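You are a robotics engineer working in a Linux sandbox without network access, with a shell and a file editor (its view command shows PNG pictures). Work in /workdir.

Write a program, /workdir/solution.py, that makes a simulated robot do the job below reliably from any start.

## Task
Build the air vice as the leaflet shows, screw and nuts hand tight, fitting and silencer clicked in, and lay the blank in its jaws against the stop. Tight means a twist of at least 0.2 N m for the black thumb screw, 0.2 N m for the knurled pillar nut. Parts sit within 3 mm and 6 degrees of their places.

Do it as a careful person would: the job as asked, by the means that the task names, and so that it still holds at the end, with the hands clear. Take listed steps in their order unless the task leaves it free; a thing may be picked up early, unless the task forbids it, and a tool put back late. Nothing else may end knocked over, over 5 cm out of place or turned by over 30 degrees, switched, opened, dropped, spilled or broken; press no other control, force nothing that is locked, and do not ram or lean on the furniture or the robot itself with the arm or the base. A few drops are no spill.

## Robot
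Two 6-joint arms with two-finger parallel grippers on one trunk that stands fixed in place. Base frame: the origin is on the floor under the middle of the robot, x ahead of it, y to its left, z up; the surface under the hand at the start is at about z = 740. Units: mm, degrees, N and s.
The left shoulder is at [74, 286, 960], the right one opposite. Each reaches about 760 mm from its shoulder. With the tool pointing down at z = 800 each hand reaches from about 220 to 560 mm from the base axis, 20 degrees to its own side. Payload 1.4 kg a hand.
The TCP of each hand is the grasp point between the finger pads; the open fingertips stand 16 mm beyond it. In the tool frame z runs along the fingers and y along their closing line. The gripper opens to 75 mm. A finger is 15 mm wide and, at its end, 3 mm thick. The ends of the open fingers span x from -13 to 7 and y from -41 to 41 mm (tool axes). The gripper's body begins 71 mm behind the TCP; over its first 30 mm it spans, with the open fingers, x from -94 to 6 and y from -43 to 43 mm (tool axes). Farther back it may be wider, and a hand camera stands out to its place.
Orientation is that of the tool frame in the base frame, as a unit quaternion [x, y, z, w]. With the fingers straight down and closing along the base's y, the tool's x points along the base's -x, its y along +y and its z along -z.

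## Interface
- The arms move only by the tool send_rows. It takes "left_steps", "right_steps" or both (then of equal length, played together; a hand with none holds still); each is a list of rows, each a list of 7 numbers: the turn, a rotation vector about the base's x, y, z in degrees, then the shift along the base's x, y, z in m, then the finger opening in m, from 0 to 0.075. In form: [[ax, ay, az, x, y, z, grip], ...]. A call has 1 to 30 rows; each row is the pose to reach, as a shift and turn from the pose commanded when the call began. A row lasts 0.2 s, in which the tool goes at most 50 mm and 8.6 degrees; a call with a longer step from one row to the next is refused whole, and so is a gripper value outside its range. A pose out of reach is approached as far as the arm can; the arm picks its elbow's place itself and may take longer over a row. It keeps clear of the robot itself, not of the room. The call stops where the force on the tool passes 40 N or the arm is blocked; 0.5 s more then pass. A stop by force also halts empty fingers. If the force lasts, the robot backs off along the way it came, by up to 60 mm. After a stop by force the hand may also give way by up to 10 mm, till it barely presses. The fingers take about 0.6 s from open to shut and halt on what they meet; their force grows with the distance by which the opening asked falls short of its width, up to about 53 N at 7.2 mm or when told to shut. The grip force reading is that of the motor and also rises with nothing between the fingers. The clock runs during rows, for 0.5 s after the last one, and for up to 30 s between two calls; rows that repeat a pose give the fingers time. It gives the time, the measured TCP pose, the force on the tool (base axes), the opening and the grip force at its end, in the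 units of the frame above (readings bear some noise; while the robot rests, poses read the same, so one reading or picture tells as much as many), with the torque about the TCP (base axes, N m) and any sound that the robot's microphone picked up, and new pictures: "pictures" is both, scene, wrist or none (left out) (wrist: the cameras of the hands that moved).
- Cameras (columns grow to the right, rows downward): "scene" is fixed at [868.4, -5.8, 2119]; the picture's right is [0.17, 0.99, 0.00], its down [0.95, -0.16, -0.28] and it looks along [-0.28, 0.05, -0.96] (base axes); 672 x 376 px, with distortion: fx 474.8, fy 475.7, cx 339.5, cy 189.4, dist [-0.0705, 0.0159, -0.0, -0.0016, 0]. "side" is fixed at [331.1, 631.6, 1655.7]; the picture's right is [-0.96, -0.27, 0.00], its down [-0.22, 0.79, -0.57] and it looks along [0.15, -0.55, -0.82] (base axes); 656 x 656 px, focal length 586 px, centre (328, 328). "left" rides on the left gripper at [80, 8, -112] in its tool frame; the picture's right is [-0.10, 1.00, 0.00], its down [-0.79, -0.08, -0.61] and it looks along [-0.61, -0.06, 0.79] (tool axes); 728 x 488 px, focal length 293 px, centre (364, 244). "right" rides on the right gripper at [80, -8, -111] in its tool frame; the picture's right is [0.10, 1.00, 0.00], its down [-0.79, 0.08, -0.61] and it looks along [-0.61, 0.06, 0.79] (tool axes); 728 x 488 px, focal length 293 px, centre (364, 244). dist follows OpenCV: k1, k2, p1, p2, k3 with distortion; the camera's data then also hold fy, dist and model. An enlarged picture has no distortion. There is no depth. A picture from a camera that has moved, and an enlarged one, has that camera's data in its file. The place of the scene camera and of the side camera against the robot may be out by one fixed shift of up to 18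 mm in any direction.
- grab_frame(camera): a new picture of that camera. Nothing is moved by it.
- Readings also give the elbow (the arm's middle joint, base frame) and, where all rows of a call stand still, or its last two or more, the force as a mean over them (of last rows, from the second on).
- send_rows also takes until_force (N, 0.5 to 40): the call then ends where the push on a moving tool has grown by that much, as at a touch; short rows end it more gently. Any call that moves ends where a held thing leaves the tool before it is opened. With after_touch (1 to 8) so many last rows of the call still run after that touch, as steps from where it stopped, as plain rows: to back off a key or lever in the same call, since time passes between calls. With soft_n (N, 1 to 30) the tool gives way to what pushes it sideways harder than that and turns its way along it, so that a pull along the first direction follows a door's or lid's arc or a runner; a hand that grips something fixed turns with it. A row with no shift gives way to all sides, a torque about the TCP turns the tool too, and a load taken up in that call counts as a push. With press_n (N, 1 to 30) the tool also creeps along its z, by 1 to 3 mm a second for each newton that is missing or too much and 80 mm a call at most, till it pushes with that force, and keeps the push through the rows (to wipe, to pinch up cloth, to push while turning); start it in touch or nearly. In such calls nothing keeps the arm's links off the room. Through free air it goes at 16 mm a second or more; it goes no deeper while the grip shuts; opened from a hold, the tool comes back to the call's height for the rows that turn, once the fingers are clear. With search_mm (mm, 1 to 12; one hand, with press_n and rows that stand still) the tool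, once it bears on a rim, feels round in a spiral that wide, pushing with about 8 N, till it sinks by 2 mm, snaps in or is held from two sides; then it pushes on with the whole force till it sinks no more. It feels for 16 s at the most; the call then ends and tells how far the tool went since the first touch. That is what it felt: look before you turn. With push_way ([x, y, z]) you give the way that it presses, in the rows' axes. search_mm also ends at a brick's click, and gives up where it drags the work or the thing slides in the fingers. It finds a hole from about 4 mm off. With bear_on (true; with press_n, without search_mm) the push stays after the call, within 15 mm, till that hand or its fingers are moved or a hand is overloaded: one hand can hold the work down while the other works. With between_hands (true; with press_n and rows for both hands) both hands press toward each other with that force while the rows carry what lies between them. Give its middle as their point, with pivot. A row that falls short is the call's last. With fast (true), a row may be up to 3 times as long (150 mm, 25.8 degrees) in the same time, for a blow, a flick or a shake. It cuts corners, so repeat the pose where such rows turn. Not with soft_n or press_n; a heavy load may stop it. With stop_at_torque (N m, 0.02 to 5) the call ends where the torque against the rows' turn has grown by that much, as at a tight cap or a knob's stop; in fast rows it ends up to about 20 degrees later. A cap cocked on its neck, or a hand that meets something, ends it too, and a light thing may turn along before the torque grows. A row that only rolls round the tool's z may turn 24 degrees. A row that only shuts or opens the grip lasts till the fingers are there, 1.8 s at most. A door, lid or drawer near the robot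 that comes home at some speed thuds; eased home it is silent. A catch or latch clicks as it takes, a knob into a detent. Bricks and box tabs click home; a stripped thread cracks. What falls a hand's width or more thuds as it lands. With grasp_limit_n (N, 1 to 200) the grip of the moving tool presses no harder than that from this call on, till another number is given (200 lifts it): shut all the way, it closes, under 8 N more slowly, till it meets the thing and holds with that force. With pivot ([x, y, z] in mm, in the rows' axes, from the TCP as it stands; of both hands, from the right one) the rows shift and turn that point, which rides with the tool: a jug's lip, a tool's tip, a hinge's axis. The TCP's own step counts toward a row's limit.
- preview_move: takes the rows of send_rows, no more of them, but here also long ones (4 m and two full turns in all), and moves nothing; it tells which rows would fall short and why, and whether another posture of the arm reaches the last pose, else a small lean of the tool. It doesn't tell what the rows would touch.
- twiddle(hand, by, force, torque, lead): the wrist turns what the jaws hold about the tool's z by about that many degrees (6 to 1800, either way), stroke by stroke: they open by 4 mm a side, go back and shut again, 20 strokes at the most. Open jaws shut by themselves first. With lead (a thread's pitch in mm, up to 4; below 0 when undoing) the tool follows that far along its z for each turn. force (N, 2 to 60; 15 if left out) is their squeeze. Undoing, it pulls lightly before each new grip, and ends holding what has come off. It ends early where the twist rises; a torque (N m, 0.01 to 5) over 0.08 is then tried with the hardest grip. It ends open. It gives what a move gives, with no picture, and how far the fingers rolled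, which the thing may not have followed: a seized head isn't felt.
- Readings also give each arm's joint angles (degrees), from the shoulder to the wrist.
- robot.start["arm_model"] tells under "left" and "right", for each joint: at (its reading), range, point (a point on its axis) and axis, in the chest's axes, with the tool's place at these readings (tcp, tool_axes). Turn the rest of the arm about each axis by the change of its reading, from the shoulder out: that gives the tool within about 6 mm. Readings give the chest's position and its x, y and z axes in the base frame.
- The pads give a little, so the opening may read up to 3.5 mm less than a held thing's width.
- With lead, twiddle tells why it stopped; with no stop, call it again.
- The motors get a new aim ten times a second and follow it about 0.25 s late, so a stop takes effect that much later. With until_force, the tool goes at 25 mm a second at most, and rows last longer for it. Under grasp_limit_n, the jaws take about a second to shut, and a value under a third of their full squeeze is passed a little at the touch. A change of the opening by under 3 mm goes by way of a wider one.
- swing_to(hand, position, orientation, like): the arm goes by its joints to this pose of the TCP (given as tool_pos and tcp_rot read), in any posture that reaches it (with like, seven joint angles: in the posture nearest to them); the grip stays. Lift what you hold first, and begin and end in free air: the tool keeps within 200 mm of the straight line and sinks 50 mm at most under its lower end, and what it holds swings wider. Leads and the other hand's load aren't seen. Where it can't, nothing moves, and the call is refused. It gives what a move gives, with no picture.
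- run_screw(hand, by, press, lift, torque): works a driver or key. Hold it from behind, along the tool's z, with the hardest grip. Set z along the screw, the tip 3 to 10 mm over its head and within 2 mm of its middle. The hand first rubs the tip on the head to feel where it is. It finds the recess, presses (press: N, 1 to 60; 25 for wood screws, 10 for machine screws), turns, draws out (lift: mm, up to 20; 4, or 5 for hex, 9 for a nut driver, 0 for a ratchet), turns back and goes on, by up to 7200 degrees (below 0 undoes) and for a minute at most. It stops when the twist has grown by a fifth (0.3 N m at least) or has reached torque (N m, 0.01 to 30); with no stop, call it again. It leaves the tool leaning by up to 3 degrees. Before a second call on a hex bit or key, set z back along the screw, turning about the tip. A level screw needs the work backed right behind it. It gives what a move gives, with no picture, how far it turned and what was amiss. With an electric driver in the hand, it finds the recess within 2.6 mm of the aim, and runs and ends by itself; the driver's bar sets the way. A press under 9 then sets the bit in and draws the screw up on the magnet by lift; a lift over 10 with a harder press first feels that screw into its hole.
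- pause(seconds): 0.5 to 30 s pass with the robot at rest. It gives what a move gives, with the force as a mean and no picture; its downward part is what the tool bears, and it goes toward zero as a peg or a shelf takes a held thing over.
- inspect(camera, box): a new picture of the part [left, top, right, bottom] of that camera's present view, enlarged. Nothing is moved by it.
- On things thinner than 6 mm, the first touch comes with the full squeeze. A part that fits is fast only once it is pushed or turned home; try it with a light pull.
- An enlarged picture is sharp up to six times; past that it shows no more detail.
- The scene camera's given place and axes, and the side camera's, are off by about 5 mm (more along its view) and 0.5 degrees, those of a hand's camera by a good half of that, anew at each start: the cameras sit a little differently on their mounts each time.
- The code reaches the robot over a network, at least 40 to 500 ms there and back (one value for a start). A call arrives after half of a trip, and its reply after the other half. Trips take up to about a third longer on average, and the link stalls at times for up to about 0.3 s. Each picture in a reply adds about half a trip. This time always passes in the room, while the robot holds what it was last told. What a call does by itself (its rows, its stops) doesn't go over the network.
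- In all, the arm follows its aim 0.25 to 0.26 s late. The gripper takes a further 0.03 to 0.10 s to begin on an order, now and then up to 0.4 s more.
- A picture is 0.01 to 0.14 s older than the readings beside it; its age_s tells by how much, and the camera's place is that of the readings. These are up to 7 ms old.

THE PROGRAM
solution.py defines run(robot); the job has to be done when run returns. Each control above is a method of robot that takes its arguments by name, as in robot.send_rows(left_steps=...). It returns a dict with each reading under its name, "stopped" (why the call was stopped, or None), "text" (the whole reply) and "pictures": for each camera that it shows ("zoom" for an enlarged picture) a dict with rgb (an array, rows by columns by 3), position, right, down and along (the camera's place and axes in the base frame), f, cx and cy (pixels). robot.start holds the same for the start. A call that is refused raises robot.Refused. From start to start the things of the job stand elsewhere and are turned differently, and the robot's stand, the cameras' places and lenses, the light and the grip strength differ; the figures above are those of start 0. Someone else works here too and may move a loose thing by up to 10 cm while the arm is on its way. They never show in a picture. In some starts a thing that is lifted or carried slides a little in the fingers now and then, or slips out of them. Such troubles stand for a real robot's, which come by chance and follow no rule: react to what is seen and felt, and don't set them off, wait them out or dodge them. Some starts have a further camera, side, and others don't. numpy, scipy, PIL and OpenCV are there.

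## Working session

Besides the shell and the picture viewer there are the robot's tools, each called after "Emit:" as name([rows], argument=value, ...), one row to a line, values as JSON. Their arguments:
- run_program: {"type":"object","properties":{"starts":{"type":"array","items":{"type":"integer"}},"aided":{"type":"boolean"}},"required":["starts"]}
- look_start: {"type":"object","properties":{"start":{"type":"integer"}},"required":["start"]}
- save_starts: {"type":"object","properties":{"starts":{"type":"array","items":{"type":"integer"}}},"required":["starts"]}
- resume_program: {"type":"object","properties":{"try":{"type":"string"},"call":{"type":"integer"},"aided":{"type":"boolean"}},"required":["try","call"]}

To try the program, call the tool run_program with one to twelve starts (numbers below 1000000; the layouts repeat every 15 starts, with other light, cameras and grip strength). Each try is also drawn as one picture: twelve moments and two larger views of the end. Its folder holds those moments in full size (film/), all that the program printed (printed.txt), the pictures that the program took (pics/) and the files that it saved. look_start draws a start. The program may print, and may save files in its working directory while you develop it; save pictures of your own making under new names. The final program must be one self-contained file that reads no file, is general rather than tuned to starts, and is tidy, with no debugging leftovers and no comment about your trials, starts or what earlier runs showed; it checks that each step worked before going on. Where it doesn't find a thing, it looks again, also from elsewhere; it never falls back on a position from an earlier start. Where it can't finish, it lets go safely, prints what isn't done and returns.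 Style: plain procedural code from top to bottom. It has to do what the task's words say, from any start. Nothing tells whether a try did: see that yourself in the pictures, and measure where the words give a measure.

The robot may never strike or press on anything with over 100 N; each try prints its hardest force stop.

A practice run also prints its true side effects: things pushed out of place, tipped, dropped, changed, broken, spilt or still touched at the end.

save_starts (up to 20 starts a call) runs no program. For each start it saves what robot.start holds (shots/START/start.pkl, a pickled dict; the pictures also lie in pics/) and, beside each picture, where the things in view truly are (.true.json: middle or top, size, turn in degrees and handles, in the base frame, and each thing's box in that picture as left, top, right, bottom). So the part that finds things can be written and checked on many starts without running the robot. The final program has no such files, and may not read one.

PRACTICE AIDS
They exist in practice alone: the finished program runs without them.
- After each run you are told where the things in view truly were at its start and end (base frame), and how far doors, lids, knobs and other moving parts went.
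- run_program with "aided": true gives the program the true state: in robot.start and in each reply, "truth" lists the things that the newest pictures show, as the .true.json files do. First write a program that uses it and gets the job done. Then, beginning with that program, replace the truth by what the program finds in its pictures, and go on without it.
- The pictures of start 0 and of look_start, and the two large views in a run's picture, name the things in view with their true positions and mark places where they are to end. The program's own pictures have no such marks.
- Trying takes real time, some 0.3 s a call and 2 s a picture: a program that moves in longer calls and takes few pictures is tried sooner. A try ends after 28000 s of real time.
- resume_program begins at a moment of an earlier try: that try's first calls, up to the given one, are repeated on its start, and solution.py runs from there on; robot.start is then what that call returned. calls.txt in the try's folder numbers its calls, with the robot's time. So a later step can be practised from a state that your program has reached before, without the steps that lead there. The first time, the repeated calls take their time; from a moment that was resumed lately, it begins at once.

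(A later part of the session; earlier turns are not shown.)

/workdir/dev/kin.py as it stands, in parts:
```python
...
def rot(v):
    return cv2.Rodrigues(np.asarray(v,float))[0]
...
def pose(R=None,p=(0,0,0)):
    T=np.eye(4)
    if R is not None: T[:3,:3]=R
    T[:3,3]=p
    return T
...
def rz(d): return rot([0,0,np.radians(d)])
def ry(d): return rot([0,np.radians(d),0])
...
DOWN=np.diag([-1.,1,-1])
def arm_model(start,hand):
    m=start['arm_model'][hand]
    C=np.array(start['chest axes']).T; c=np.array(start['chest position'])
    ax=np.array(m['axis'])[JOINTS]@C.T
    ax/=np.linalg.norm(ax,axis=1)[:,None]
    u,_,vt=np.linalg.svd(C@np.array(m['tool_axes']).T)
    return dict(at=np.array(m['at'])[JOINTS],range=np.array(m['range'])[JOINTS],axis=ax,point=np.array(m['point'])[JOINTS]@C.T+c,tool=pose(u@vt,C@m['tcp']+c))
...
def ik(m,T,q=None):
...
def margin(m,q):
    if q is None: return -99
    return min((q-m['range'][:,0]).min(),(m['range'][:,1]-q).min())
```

View /workdir/v/a.png

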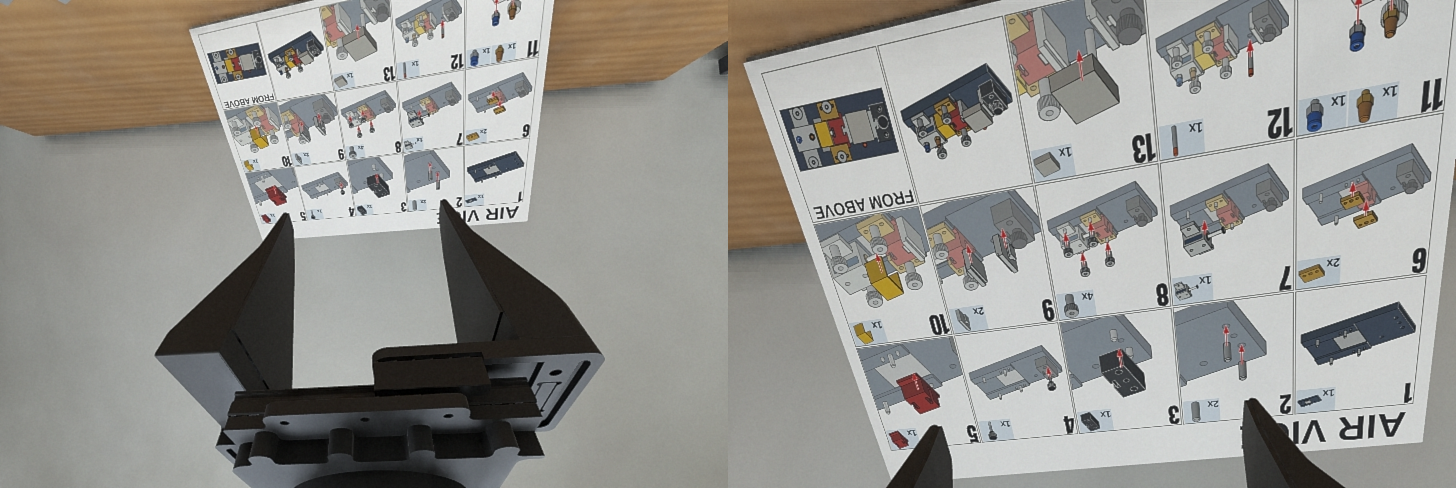

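```bash
cd /workdir; cat > solution.py <<'E'
import numpy as np, time, os, sys, pickle
sys.path.insert(0,'/workdir/dev')
from kin import *
def run(robot):
    R=ry(-40)@DOWN
    r=robot.swing_to(hand='left',position=[660,150,1020],orientation=list(Rot.from_matrix(R).as_quat()))
    robot.pause(seconds=3)
    P=[robot.grab_frame(camera='left')['pictures']['left']]
    for x in range(150,600,110):
        for y in range(20,330,75):
            P.append(robot.inspect(camera='left',box=[x,y,x+121,y+81])['pictures']['zoom'])
    pickle.dump(P,open('P.pkl','wb'))
E
```

```text
(no output)
```

Emit:
run_program(starts=[1], aided=true)

```text
start 1: the program crashed; ended at 0 s after 1 calls; force stops 0; side effects: none; picture: runs/005_start1/film.png
truly, at the start (base frame, mm): short dowel pin middle [428.0, -46.0, 755.0], turned -53.0 degrees; short dowel pin middle [607.0, -162.0, 755.0], turned 40.0 degrees; fixed jaw middle [460.0, 253.0, 756.0], turned -166.0 degrees; sliding jaw middle [495.0, 371.0, 756.0], turned -93.0 degrees; keeper strip middle [464.0, 56.0, 745.0], turned -110.0 degrees; stepped soft jaw middle [728.0, 303.0, 760.0], turned 24.0 degrees; keeper strip middle [615.0, 229.0, 745.0], turned 164.0 degrees; stepped soft jaw middle [615.0, 413.0, 760.0], turned 36.0 degrees; air cylinder middle [722.0, -206.0, 761.0], turned 112.0 degrees; rod guard middle [528.0, -499.0, 758.0], turned 127.0 degrees; orange tipped stop pin middle [462.0, -246.0, 777.0], turned -88.0 degrees; trial blank middle [680.0, -385.0, 750.0], turned 62.0 degrees; black thumb screw middle [585.0, -330.0, 773.0], turned -5.0 degrees; knurled pillar nut middle [490.0, -63.0, 758.0], turned -64.0 degrees; knurled pillar nut middle [481.0, -163.0, 774.0],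 turned -47.0 degrees; knurled pillar nut middle [554.0, -189.0, 758.0], turned -50.0 degrees
truly, at the end (base frame, mm): short dowel pin middle [428.0, -46.0, 755.0], turned -53.0 degrees; short dowel pin middle [607.0, -162.0, 755.0], turned 40.0 degrees; fixed jaw middle [460.0, 253.0, 756.0], turned -166.0 degrees; sliding jaw middle [495.0, 371.0, 756.0], turned -93.0 degrees; keeper strip middle [464.0, 56.0, 745.0], turned -110.0 degrees; stepped soft jaw middle [728.0, 303.0, 760.0], turned 24.0 degrees; keeper strip middle [615.0, 229.0, 745.0], turned 164.0 degrees; stepped soft jaw middle [615.0, 413.0, 760.0], turned 36.0 degrees; air cylinder middle [722.0, -206.0, 761.0], turned 112.0 degrees; rod guard middle [528.0, -499.0, 758.0], turned 127.0 degrees; orange tipped stop pin middle [462.0, -246.0, 777.0], turned -88.0 degrees; trial blank middle [680.0, -385.0, 750.0], turned 62.0 degrees; black thumb screw middle [585.0, -330.0, 773.0], turned -5.0 degrees; knurled pillar nut middle [490.0, -63.0, 758.0], turned -64.0 degrees; knurled pillar nut middle [481.0, -163.0, 774.0], turned -47.0 degrees; knurled pillar nut middle [554.0, -189.0, 758.0], turned -50.0 degrees
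Traceback (most recent call last):
  File "solution.py", line 6, in run
    r=robot.swing_to(hand='left',position=[660,150,1020],orientation=list(Rot.from_matrix(R).as_quat()))
Refused: it found no way there; nothing moved
```

```bash
cd /workdir; python3 -c "
import pickle,cv2,numpy as np
P=pickle.load(open('runs/005_start1/P.pkl','rb'))
W=np.zeros((488*6,728*6,3),np.uint8)
for p in P[1:]:
    s=P[0]['f']*6/p['f']
    M=np.array([[s,0,364*6-s*p['cx']],[0,s,244*6-s*p['cy']]])
    w=cv2.warpAffine(p['rgb'],M,W.shape[1::-1]); m=cv2.warpAffine(np.full((488,728),255,np.uint8),M,W.shape[1::-1])
    W[m==255]=w[m==255]
W=W[120:2400,900:4200][::-1,::-1]
cv2.imwrite('v/leaf.png',W[...,::-1]); cv2.imwrite('v/a.png',cv2.resize(W[...,::-1],None,fx=.3,fy=.3,interpolation=cv2.INTER_AREA))
"
```

```text
Traceback (most recent call last):
  File "<string>", line 3, in <module>
    P=pickle.load(open('runs/005_start1/P.pkl','rb'))
                  ~~~~^^^^^^^^^^^^^^^^^^^^^^^^^^^^^^
FileNotFoundError: [Errno 2] No such file or directory: 'runs/005_start1/P.pkl'
```

View /workdir/v/a.png

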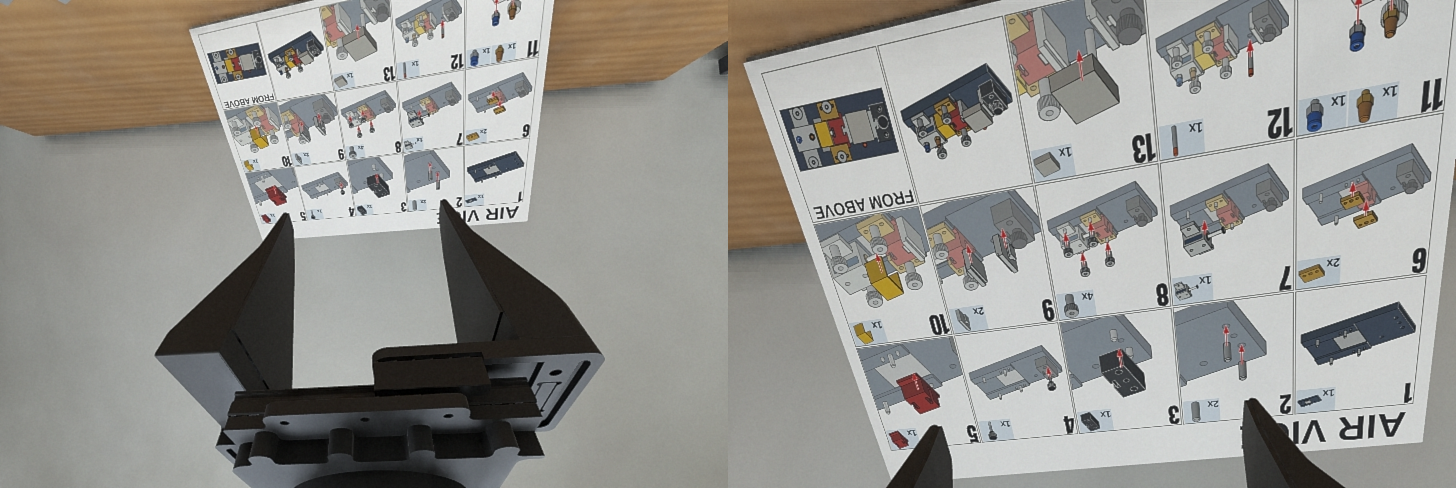

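```bash
cd /workdir; sed -i 's/ry(-40)/ry(-52)/; s/\[660,150,1020\]/[665,150,960]/' solution.py; cd dev; python3 -c "
import pickle
from kin import *
s=pickle.load(open('../shots/1/start.pkl','rb'));m=arm_model(s,'left')
print(ik(m,pose(ry(-52)@DOWN,[665,150,960])))"
```

```text
[ 16.66356875  47.12499039  55.6701732   26.40787452 103.06195872
  10.44488946]
```

Emit:
run_program(starts=[1], aided=true)

```text
start 1: the program ran to its end; ended at 18 s after 28 calls; force stops 0; side effects: none; picture: runs/006_start1/film.png
truly, at the start (base frame, mm): short dowel pin middle [428.0, -46.0, 755.0], turned -53.0 degrees; short dowel pin middle [607.0, -162.0, 755.0], turned 40.0 degrees; fixed jaw middle [460.0, 253.0, 756.0], turned -166.0 degrees; sliding jaw middle [495.0, 371.0, 756.0], turned -93.0 degrees; keeper strip middle [464.0, 56.0, 745.0], turned -110.0 degrees; stepped soft jaw middle [728.0, 303.0, 760.0], turned 24.0 degrees; keeper strip middle [615.0, 229.0, 745.0], turned 164.0 degrees; stepped soft jaw middle [615.0, 413.0, 760.0], turned 36.0 degrees; air cylinder middle [722.0, -206.0, 761.0], turned 112.0 degrees; rod guard middle [528.0, -499.0, 758.0], turned 127.0 degrees; orange tipped stop pin middle [462.0, -246.0, 777.0], turned -88.0 degrees; trial blank middle [680.0, -385.0, 750.0], turned 62.0 degrees; black thumb screw middle [585.0, -330.0, 773.0], turned -5.0 degrees; knurled pillar nut middle [490.0, -63.0, 758.0], turned -64.0 degrees; knurled pillar nut middle [481.0, -163.0, 774.0], turned -47.0 degrees; knurled pillar nut middle [554.0, -189.0, 758.0], turned -50.0 degrees
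truly, at the end (base frame, mm): short dowel pin middle [428.0, -46.0, 755.0], turned -53.0 degrees; short dowel pin middle [607.0, -162.0, 755.0], turned 40.0 degrees; fixed jaw middle [460.0, 253.0, 756.0], turned -166.0 degrees; sliding jaw middle [495.0, 371.0, 756.0], turned -93.0 degrees; keeper strip middle [464.0, 56.0, 745.0], turned -110.0 degrees; stepped soft jaw middle [728.0, 303.0, 760.0], turned 24.0 degrees; keeper strip middle [615.0, 229.0, 745.0], turned 164.0 degrees; stepped soft jaw middle [615.0, 413.0, 760.0], turned 36.0 degrees; air cylinder middle [722.0, -206.0, 761.0], turned 112.0 degrees; rod guard middle [528.0, -499.0, 758.0], turned 127.0 degrees; orange tipped stop pin middle [462.0, -246.0, 777.0], turned -88.0 degrees; trial blank middle [680.0, -385.0, 750.0], turned 62.0 degrees; black thumb screw middle [585.0, -330.0, 773.0], turned -5.0 degrees; knurled pillar nut middle [490.0, -63.0, 758.0], turned -64.0 degrees; knurled pillar nut middle [481.0, -163.0, 774.0], turned -47.0 degrees; knurled pillar nut middle [554.0, -189.0, 758.0], turned -50.0 degrees
```

```bash
cd /workdir; python3 -c "
import pickle,cv2,numpy as np
P=pickle.load(open('runs/006_start1/P.pkl','rb'))
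W=np.zeros((488*6,728*6,3),np.uint8)
for p in P[1:]:
    s=P[0]['f']*6/p['f']
    M=np.array([[s,0,364*6-s*p['cx']],[0,s,244*6-s*p['cy']]])
    w=cv2.warpAffine(p['rgb'],M,W.shape[1::-1]); m=cv2.warpAffine(np.full((488,728),255,np.uint8),M,W.shape[1::-1])
    W[m==255]=w[m==255]
W=W[120:2400,900:4200][::-1,::-1]
cv2.imwrite('v/leaf.png',W[...,::-1]); cv2.imwrite('v/a.png',cv2.resize(W[...,::-1],None,fx=.2,fy=.2,interpolation=cv2.INTER_AREA))
"
```

```text
(no output)
```

View /workdir/v/a.png

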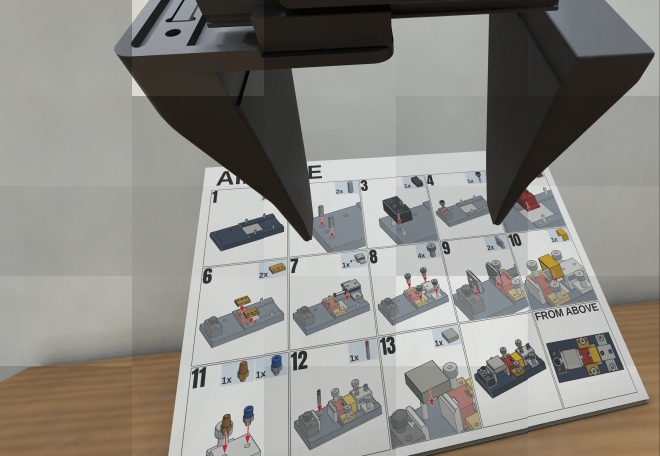

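```bash
cd /workdir; python3 -c "
import cv2
W=cv2.imread('v/leaf.png')
cv2.imwrite('v/a.png',W[850:2280,950:3000])
cv2.imwrite('v/b.png',cv2.resize(W[1620:2050,2350:3180],None,fx=2.2,fy=2.2,interpolation=cv2.INTER_CUBIC))
"
```

```text
(no output)
```

View /workdir/v/a.png

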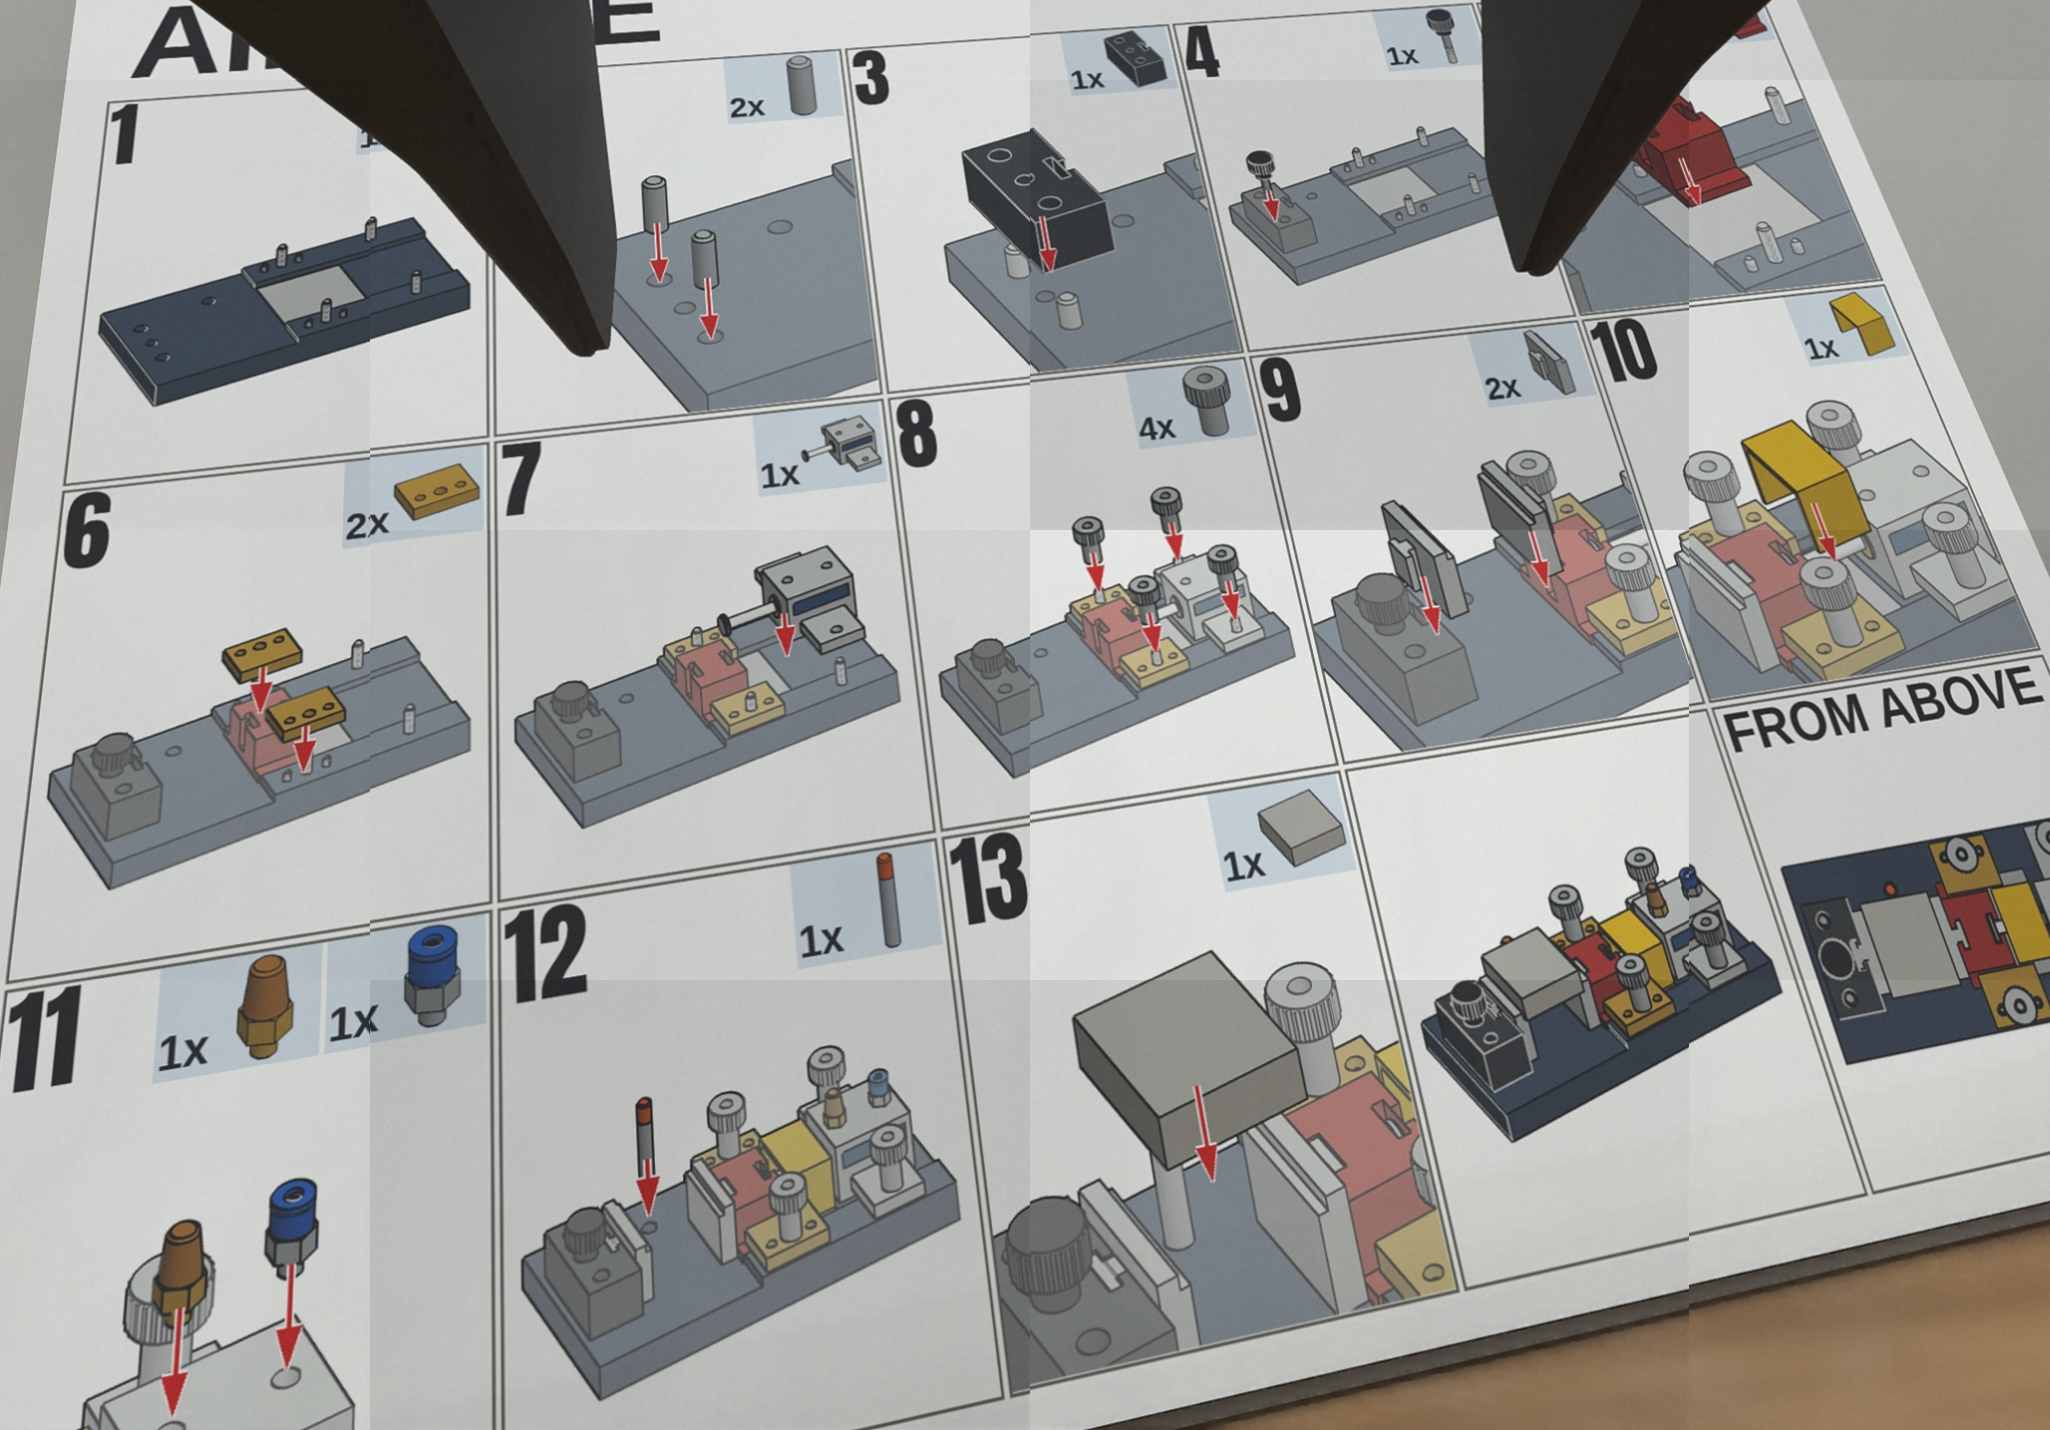

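View /workdir/v/b.png

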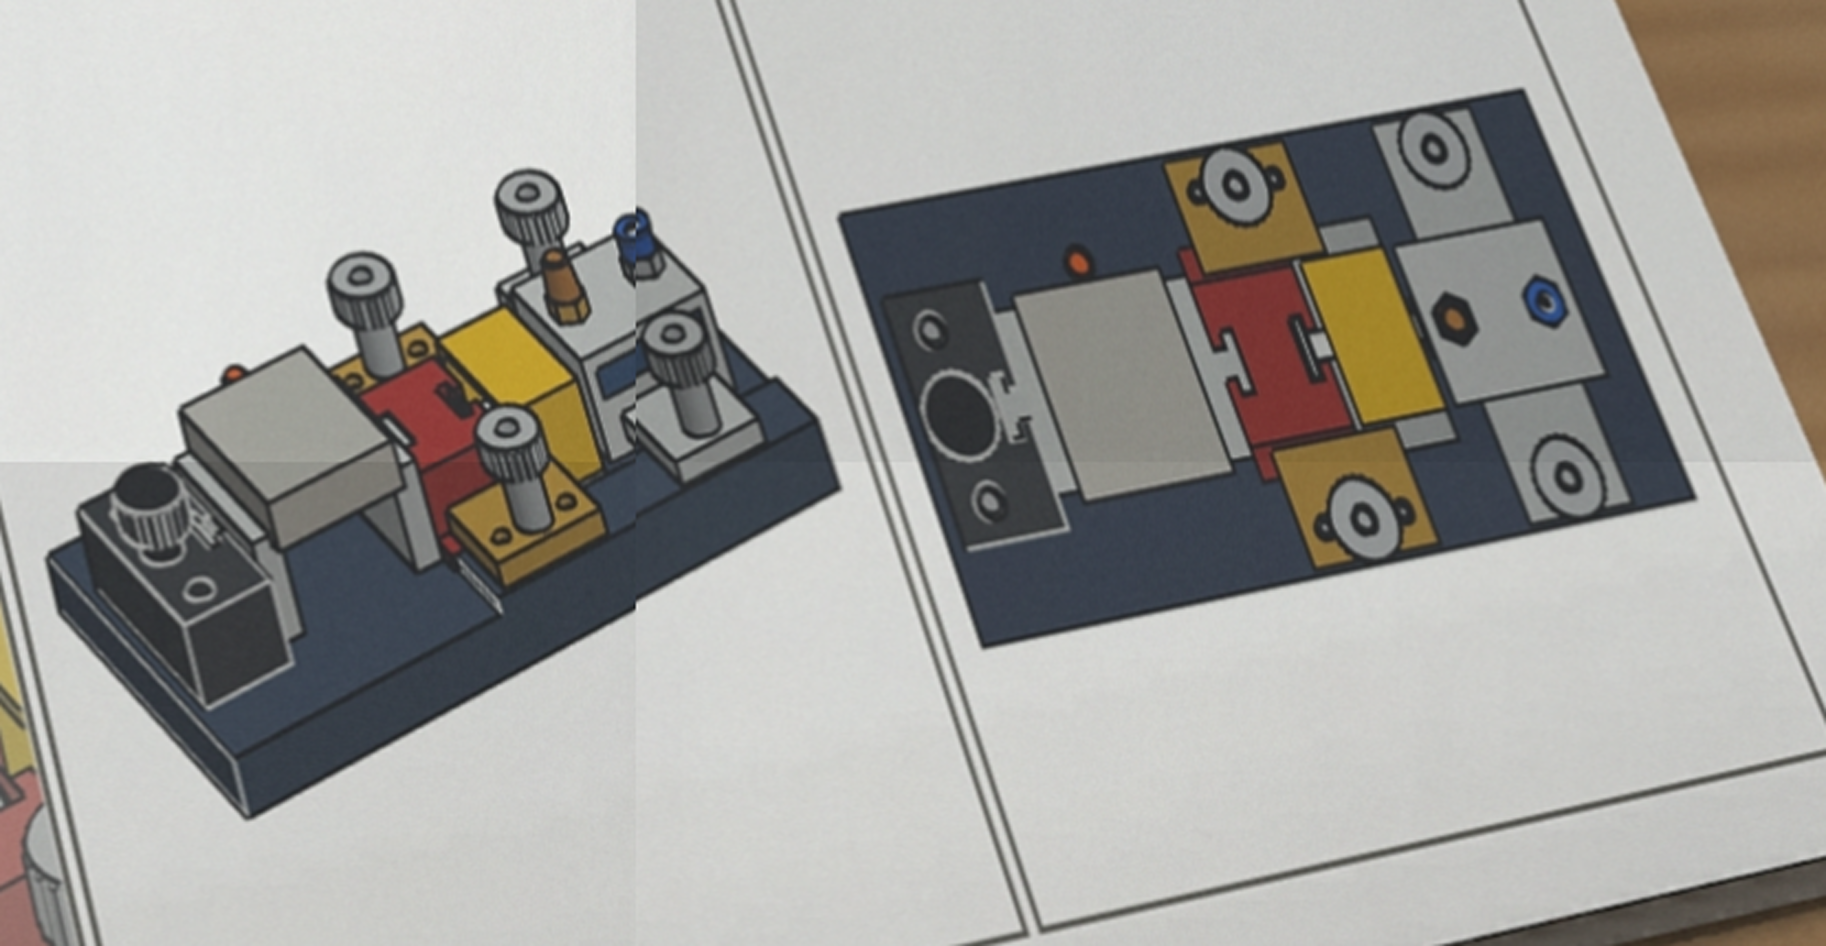

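```bash
cd /workdir/dev; cat > reach.py <<'E'
import pickle
from kin import *
s=pickle.load(open('../shots/1/start.pkl','rb'));m=arm_model(s,'left')
np.set_printoptions(precision=2,suppress=True,linewidth=200)
for h in ('left','right'):
    mm=arm_model(s,h); T=np.eye(4)
    q=np.array([0,0,90,0,90,0.])
    for a,p,d in zip(mm['axis'],mm['point'],np.radians(q-mm['at'])):
        print(h,T[:3,:3]@a,T[:3,:3]@p+T[:3,3]); R=rot(a*d); T=T@pose(R,p-R@p)
    print((T@mm['tool'])[:3])
print('tilt   ',' '.join('%7d'%t for t in range(-50,61,10)))
for yaw in range(0,181,15):
    row=[]
    for t in range(-50,61,10):
        ok=[D for D in range(200,780,10) if margin(m,(q:=ik(m,pose(rz(yaw)@ry(-t)@DOWN,[60+D,300,790]))))>3 and q[2]>25]
        row.append('%3d-%3d'%(min(ok),max(ok)) if ok else '   .   ')
    print('yaw %3d'%yaw,' '.join(row))
E
python3 reach.py
```

```text
left [ 0.  0. -1.] [ 60. 300. 919.]
left [0. 1. 0.] [ 80.01 299.99 959.9 ]
left [ 0.  1. -0.] [  79.98  299.97 1223.94]
left [ 0.  1. -0.] [ 324.96  299.94 1283.91]
left [-0.  0.  1.] [ 398.94  299.98 1323.44]
left [-1.  0. -0.] [ 434.27  299.98 1283.91]
[[   0.      0.      1.    565.25]
 [   0.      1.     -0.    299.98]
 [  -1.      0.      0.   1239.94]]
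right [0. 0. 1.] [  60. -300.  919.]
right [0. 1. 0.] [  80.03 -300.01  959.9 ]
right [0. 1. 0.] [  80.03 -299.99 1223.86]
right [ 0.  1. -0.] [ 324.97 -299.95 1283.91]
right [ 0. -0. -1.] [ 398.98 -300.02 1323.45]
right [ 1. -0.  0.] [ 434.28 -299.99 1283.93]
[[   0.      0.      1.    565.24]
 [   0.      1.     -0.   -300.04]
 [  -1.      0.      0.   1240.  ]]
tilt        -50     -40     -30     -20     -10       0      10      20      30      40      50      60
yaw   0 200-230 200-280 200-330 200-390 200-440 200-480 200-520 200-560 200-610 230-650 280-680 310-710
yaw  15 200-230 200-280 200-340 200-390 200-440 200-480 200-520 200-560 200-600 230-640 270-680 300-710
yaw  30 200-250 200-300 200-350 200-400 200-450 200-490 200-520 200-560 200-600 210-630 240-660 270-690
yaw  45 200-280 200-330 200-380 200-420 200-460 200-490 200-520 200-550 200-580 200-610 200-640 200-660
yaw  60 200-320 200-370 200-420 200-450 200-480 200-500 200-520 200-540 200-560 200-580 200-600 200-620
yaw  75 200-390 200-430 200-460 200-480 200-500 200-510 200-520 200-530 200-540 200-550 200-550 260-550
yaw  90 200-480 200-490 200-500 200-510 200-520 200-520 200-520 200-520 200-520 210-510 340-500    .   
yaw 105 200-540 200-550 200-550 200-550 200-540 200-530 200-520 200-510 350-490    .       .       .   
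yaw 120 200-610 200-600 200-590 200-580 200-560 200-450    .       .       .       .       .       .   
yaw 135 200-310 200-300 200-280 200-240    .       .       .       .       .       .       .       .   
yaw 150    .       .       .       .       .       .       .       .       .       .       .       .   
yaw 165    .       .       .       .       .       .       .       .       .       .       .       .   
yaw 180    .       .       .       .       .       .       .       .       .       .       .       .   
```

```bash
cd /workdir
cat > solution.py <<'E'
import numpy as np, time, os, sys, pickle
sys.path.insert(0,'/workdir/dev')
from kin import *
def proj(p,X):
    d=np.asarray(X,float)-p['position']; z=d@p['along']; x=d@p['right']/z; y=d@p['down']/z
    k=p.get('dist',[0,0]); r=x*x+y*y; s=1+k[0]*r+k[1]*r*r
    return np.stack([p['cx']+p['f']*x*s,p['cy']+p['f']*y*s],-1)
def run(robot):
    for h,s in (('left',1),('right',-1)):
        try: robot.swing_to(hand=h,position=[90,s*520,980],orientation=list(Rot.from_matrix(rz(s*80)@DOWN).as_quat()))
        except robot.Refused as e: print(h,e)
    D={}
    G=np.array([[x,y,750] for x in range(200,830,20) for y in range(-700,700,20)])
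    for cam,(w,h) in (('scene',(168,94)),('side',(164,164))):
        if cam not in robot.start['pictures']: continue
        p=robot.grab_frame(camera=cam)['pictures'][cam]; H,W=p['rgb'].shape[:2]
        D[cam]=[p]; uv=proj(p,G); uv=uv[(uv>0).all(1)&(uv<[W,H]).all(1)]
        lo=uv.min(0);hi=uv.max(0)
        for y in np.linspace(lo[1],hi[1]-h,int(np.ceil((hi[1]-lo[1])/h*1.03))):
            u=uv[(uv[:,1]>=y)&(uv[:,1]<=y+h),0]
            for x in np.linspace(u.min(),u.max()-w,int(np.ceil(np.ptp(u)/w*1.03))):
                x=min(max(x,0),W-w)
                D[cam].append(robot.inspect(camera=cam,box=[int(x),int(y),int(x)+w,int(y)+h])['pictures']['zoom'])
    pickle.dump(D,open('D.pkl','wb'))
E
```

```text
(no output)
```

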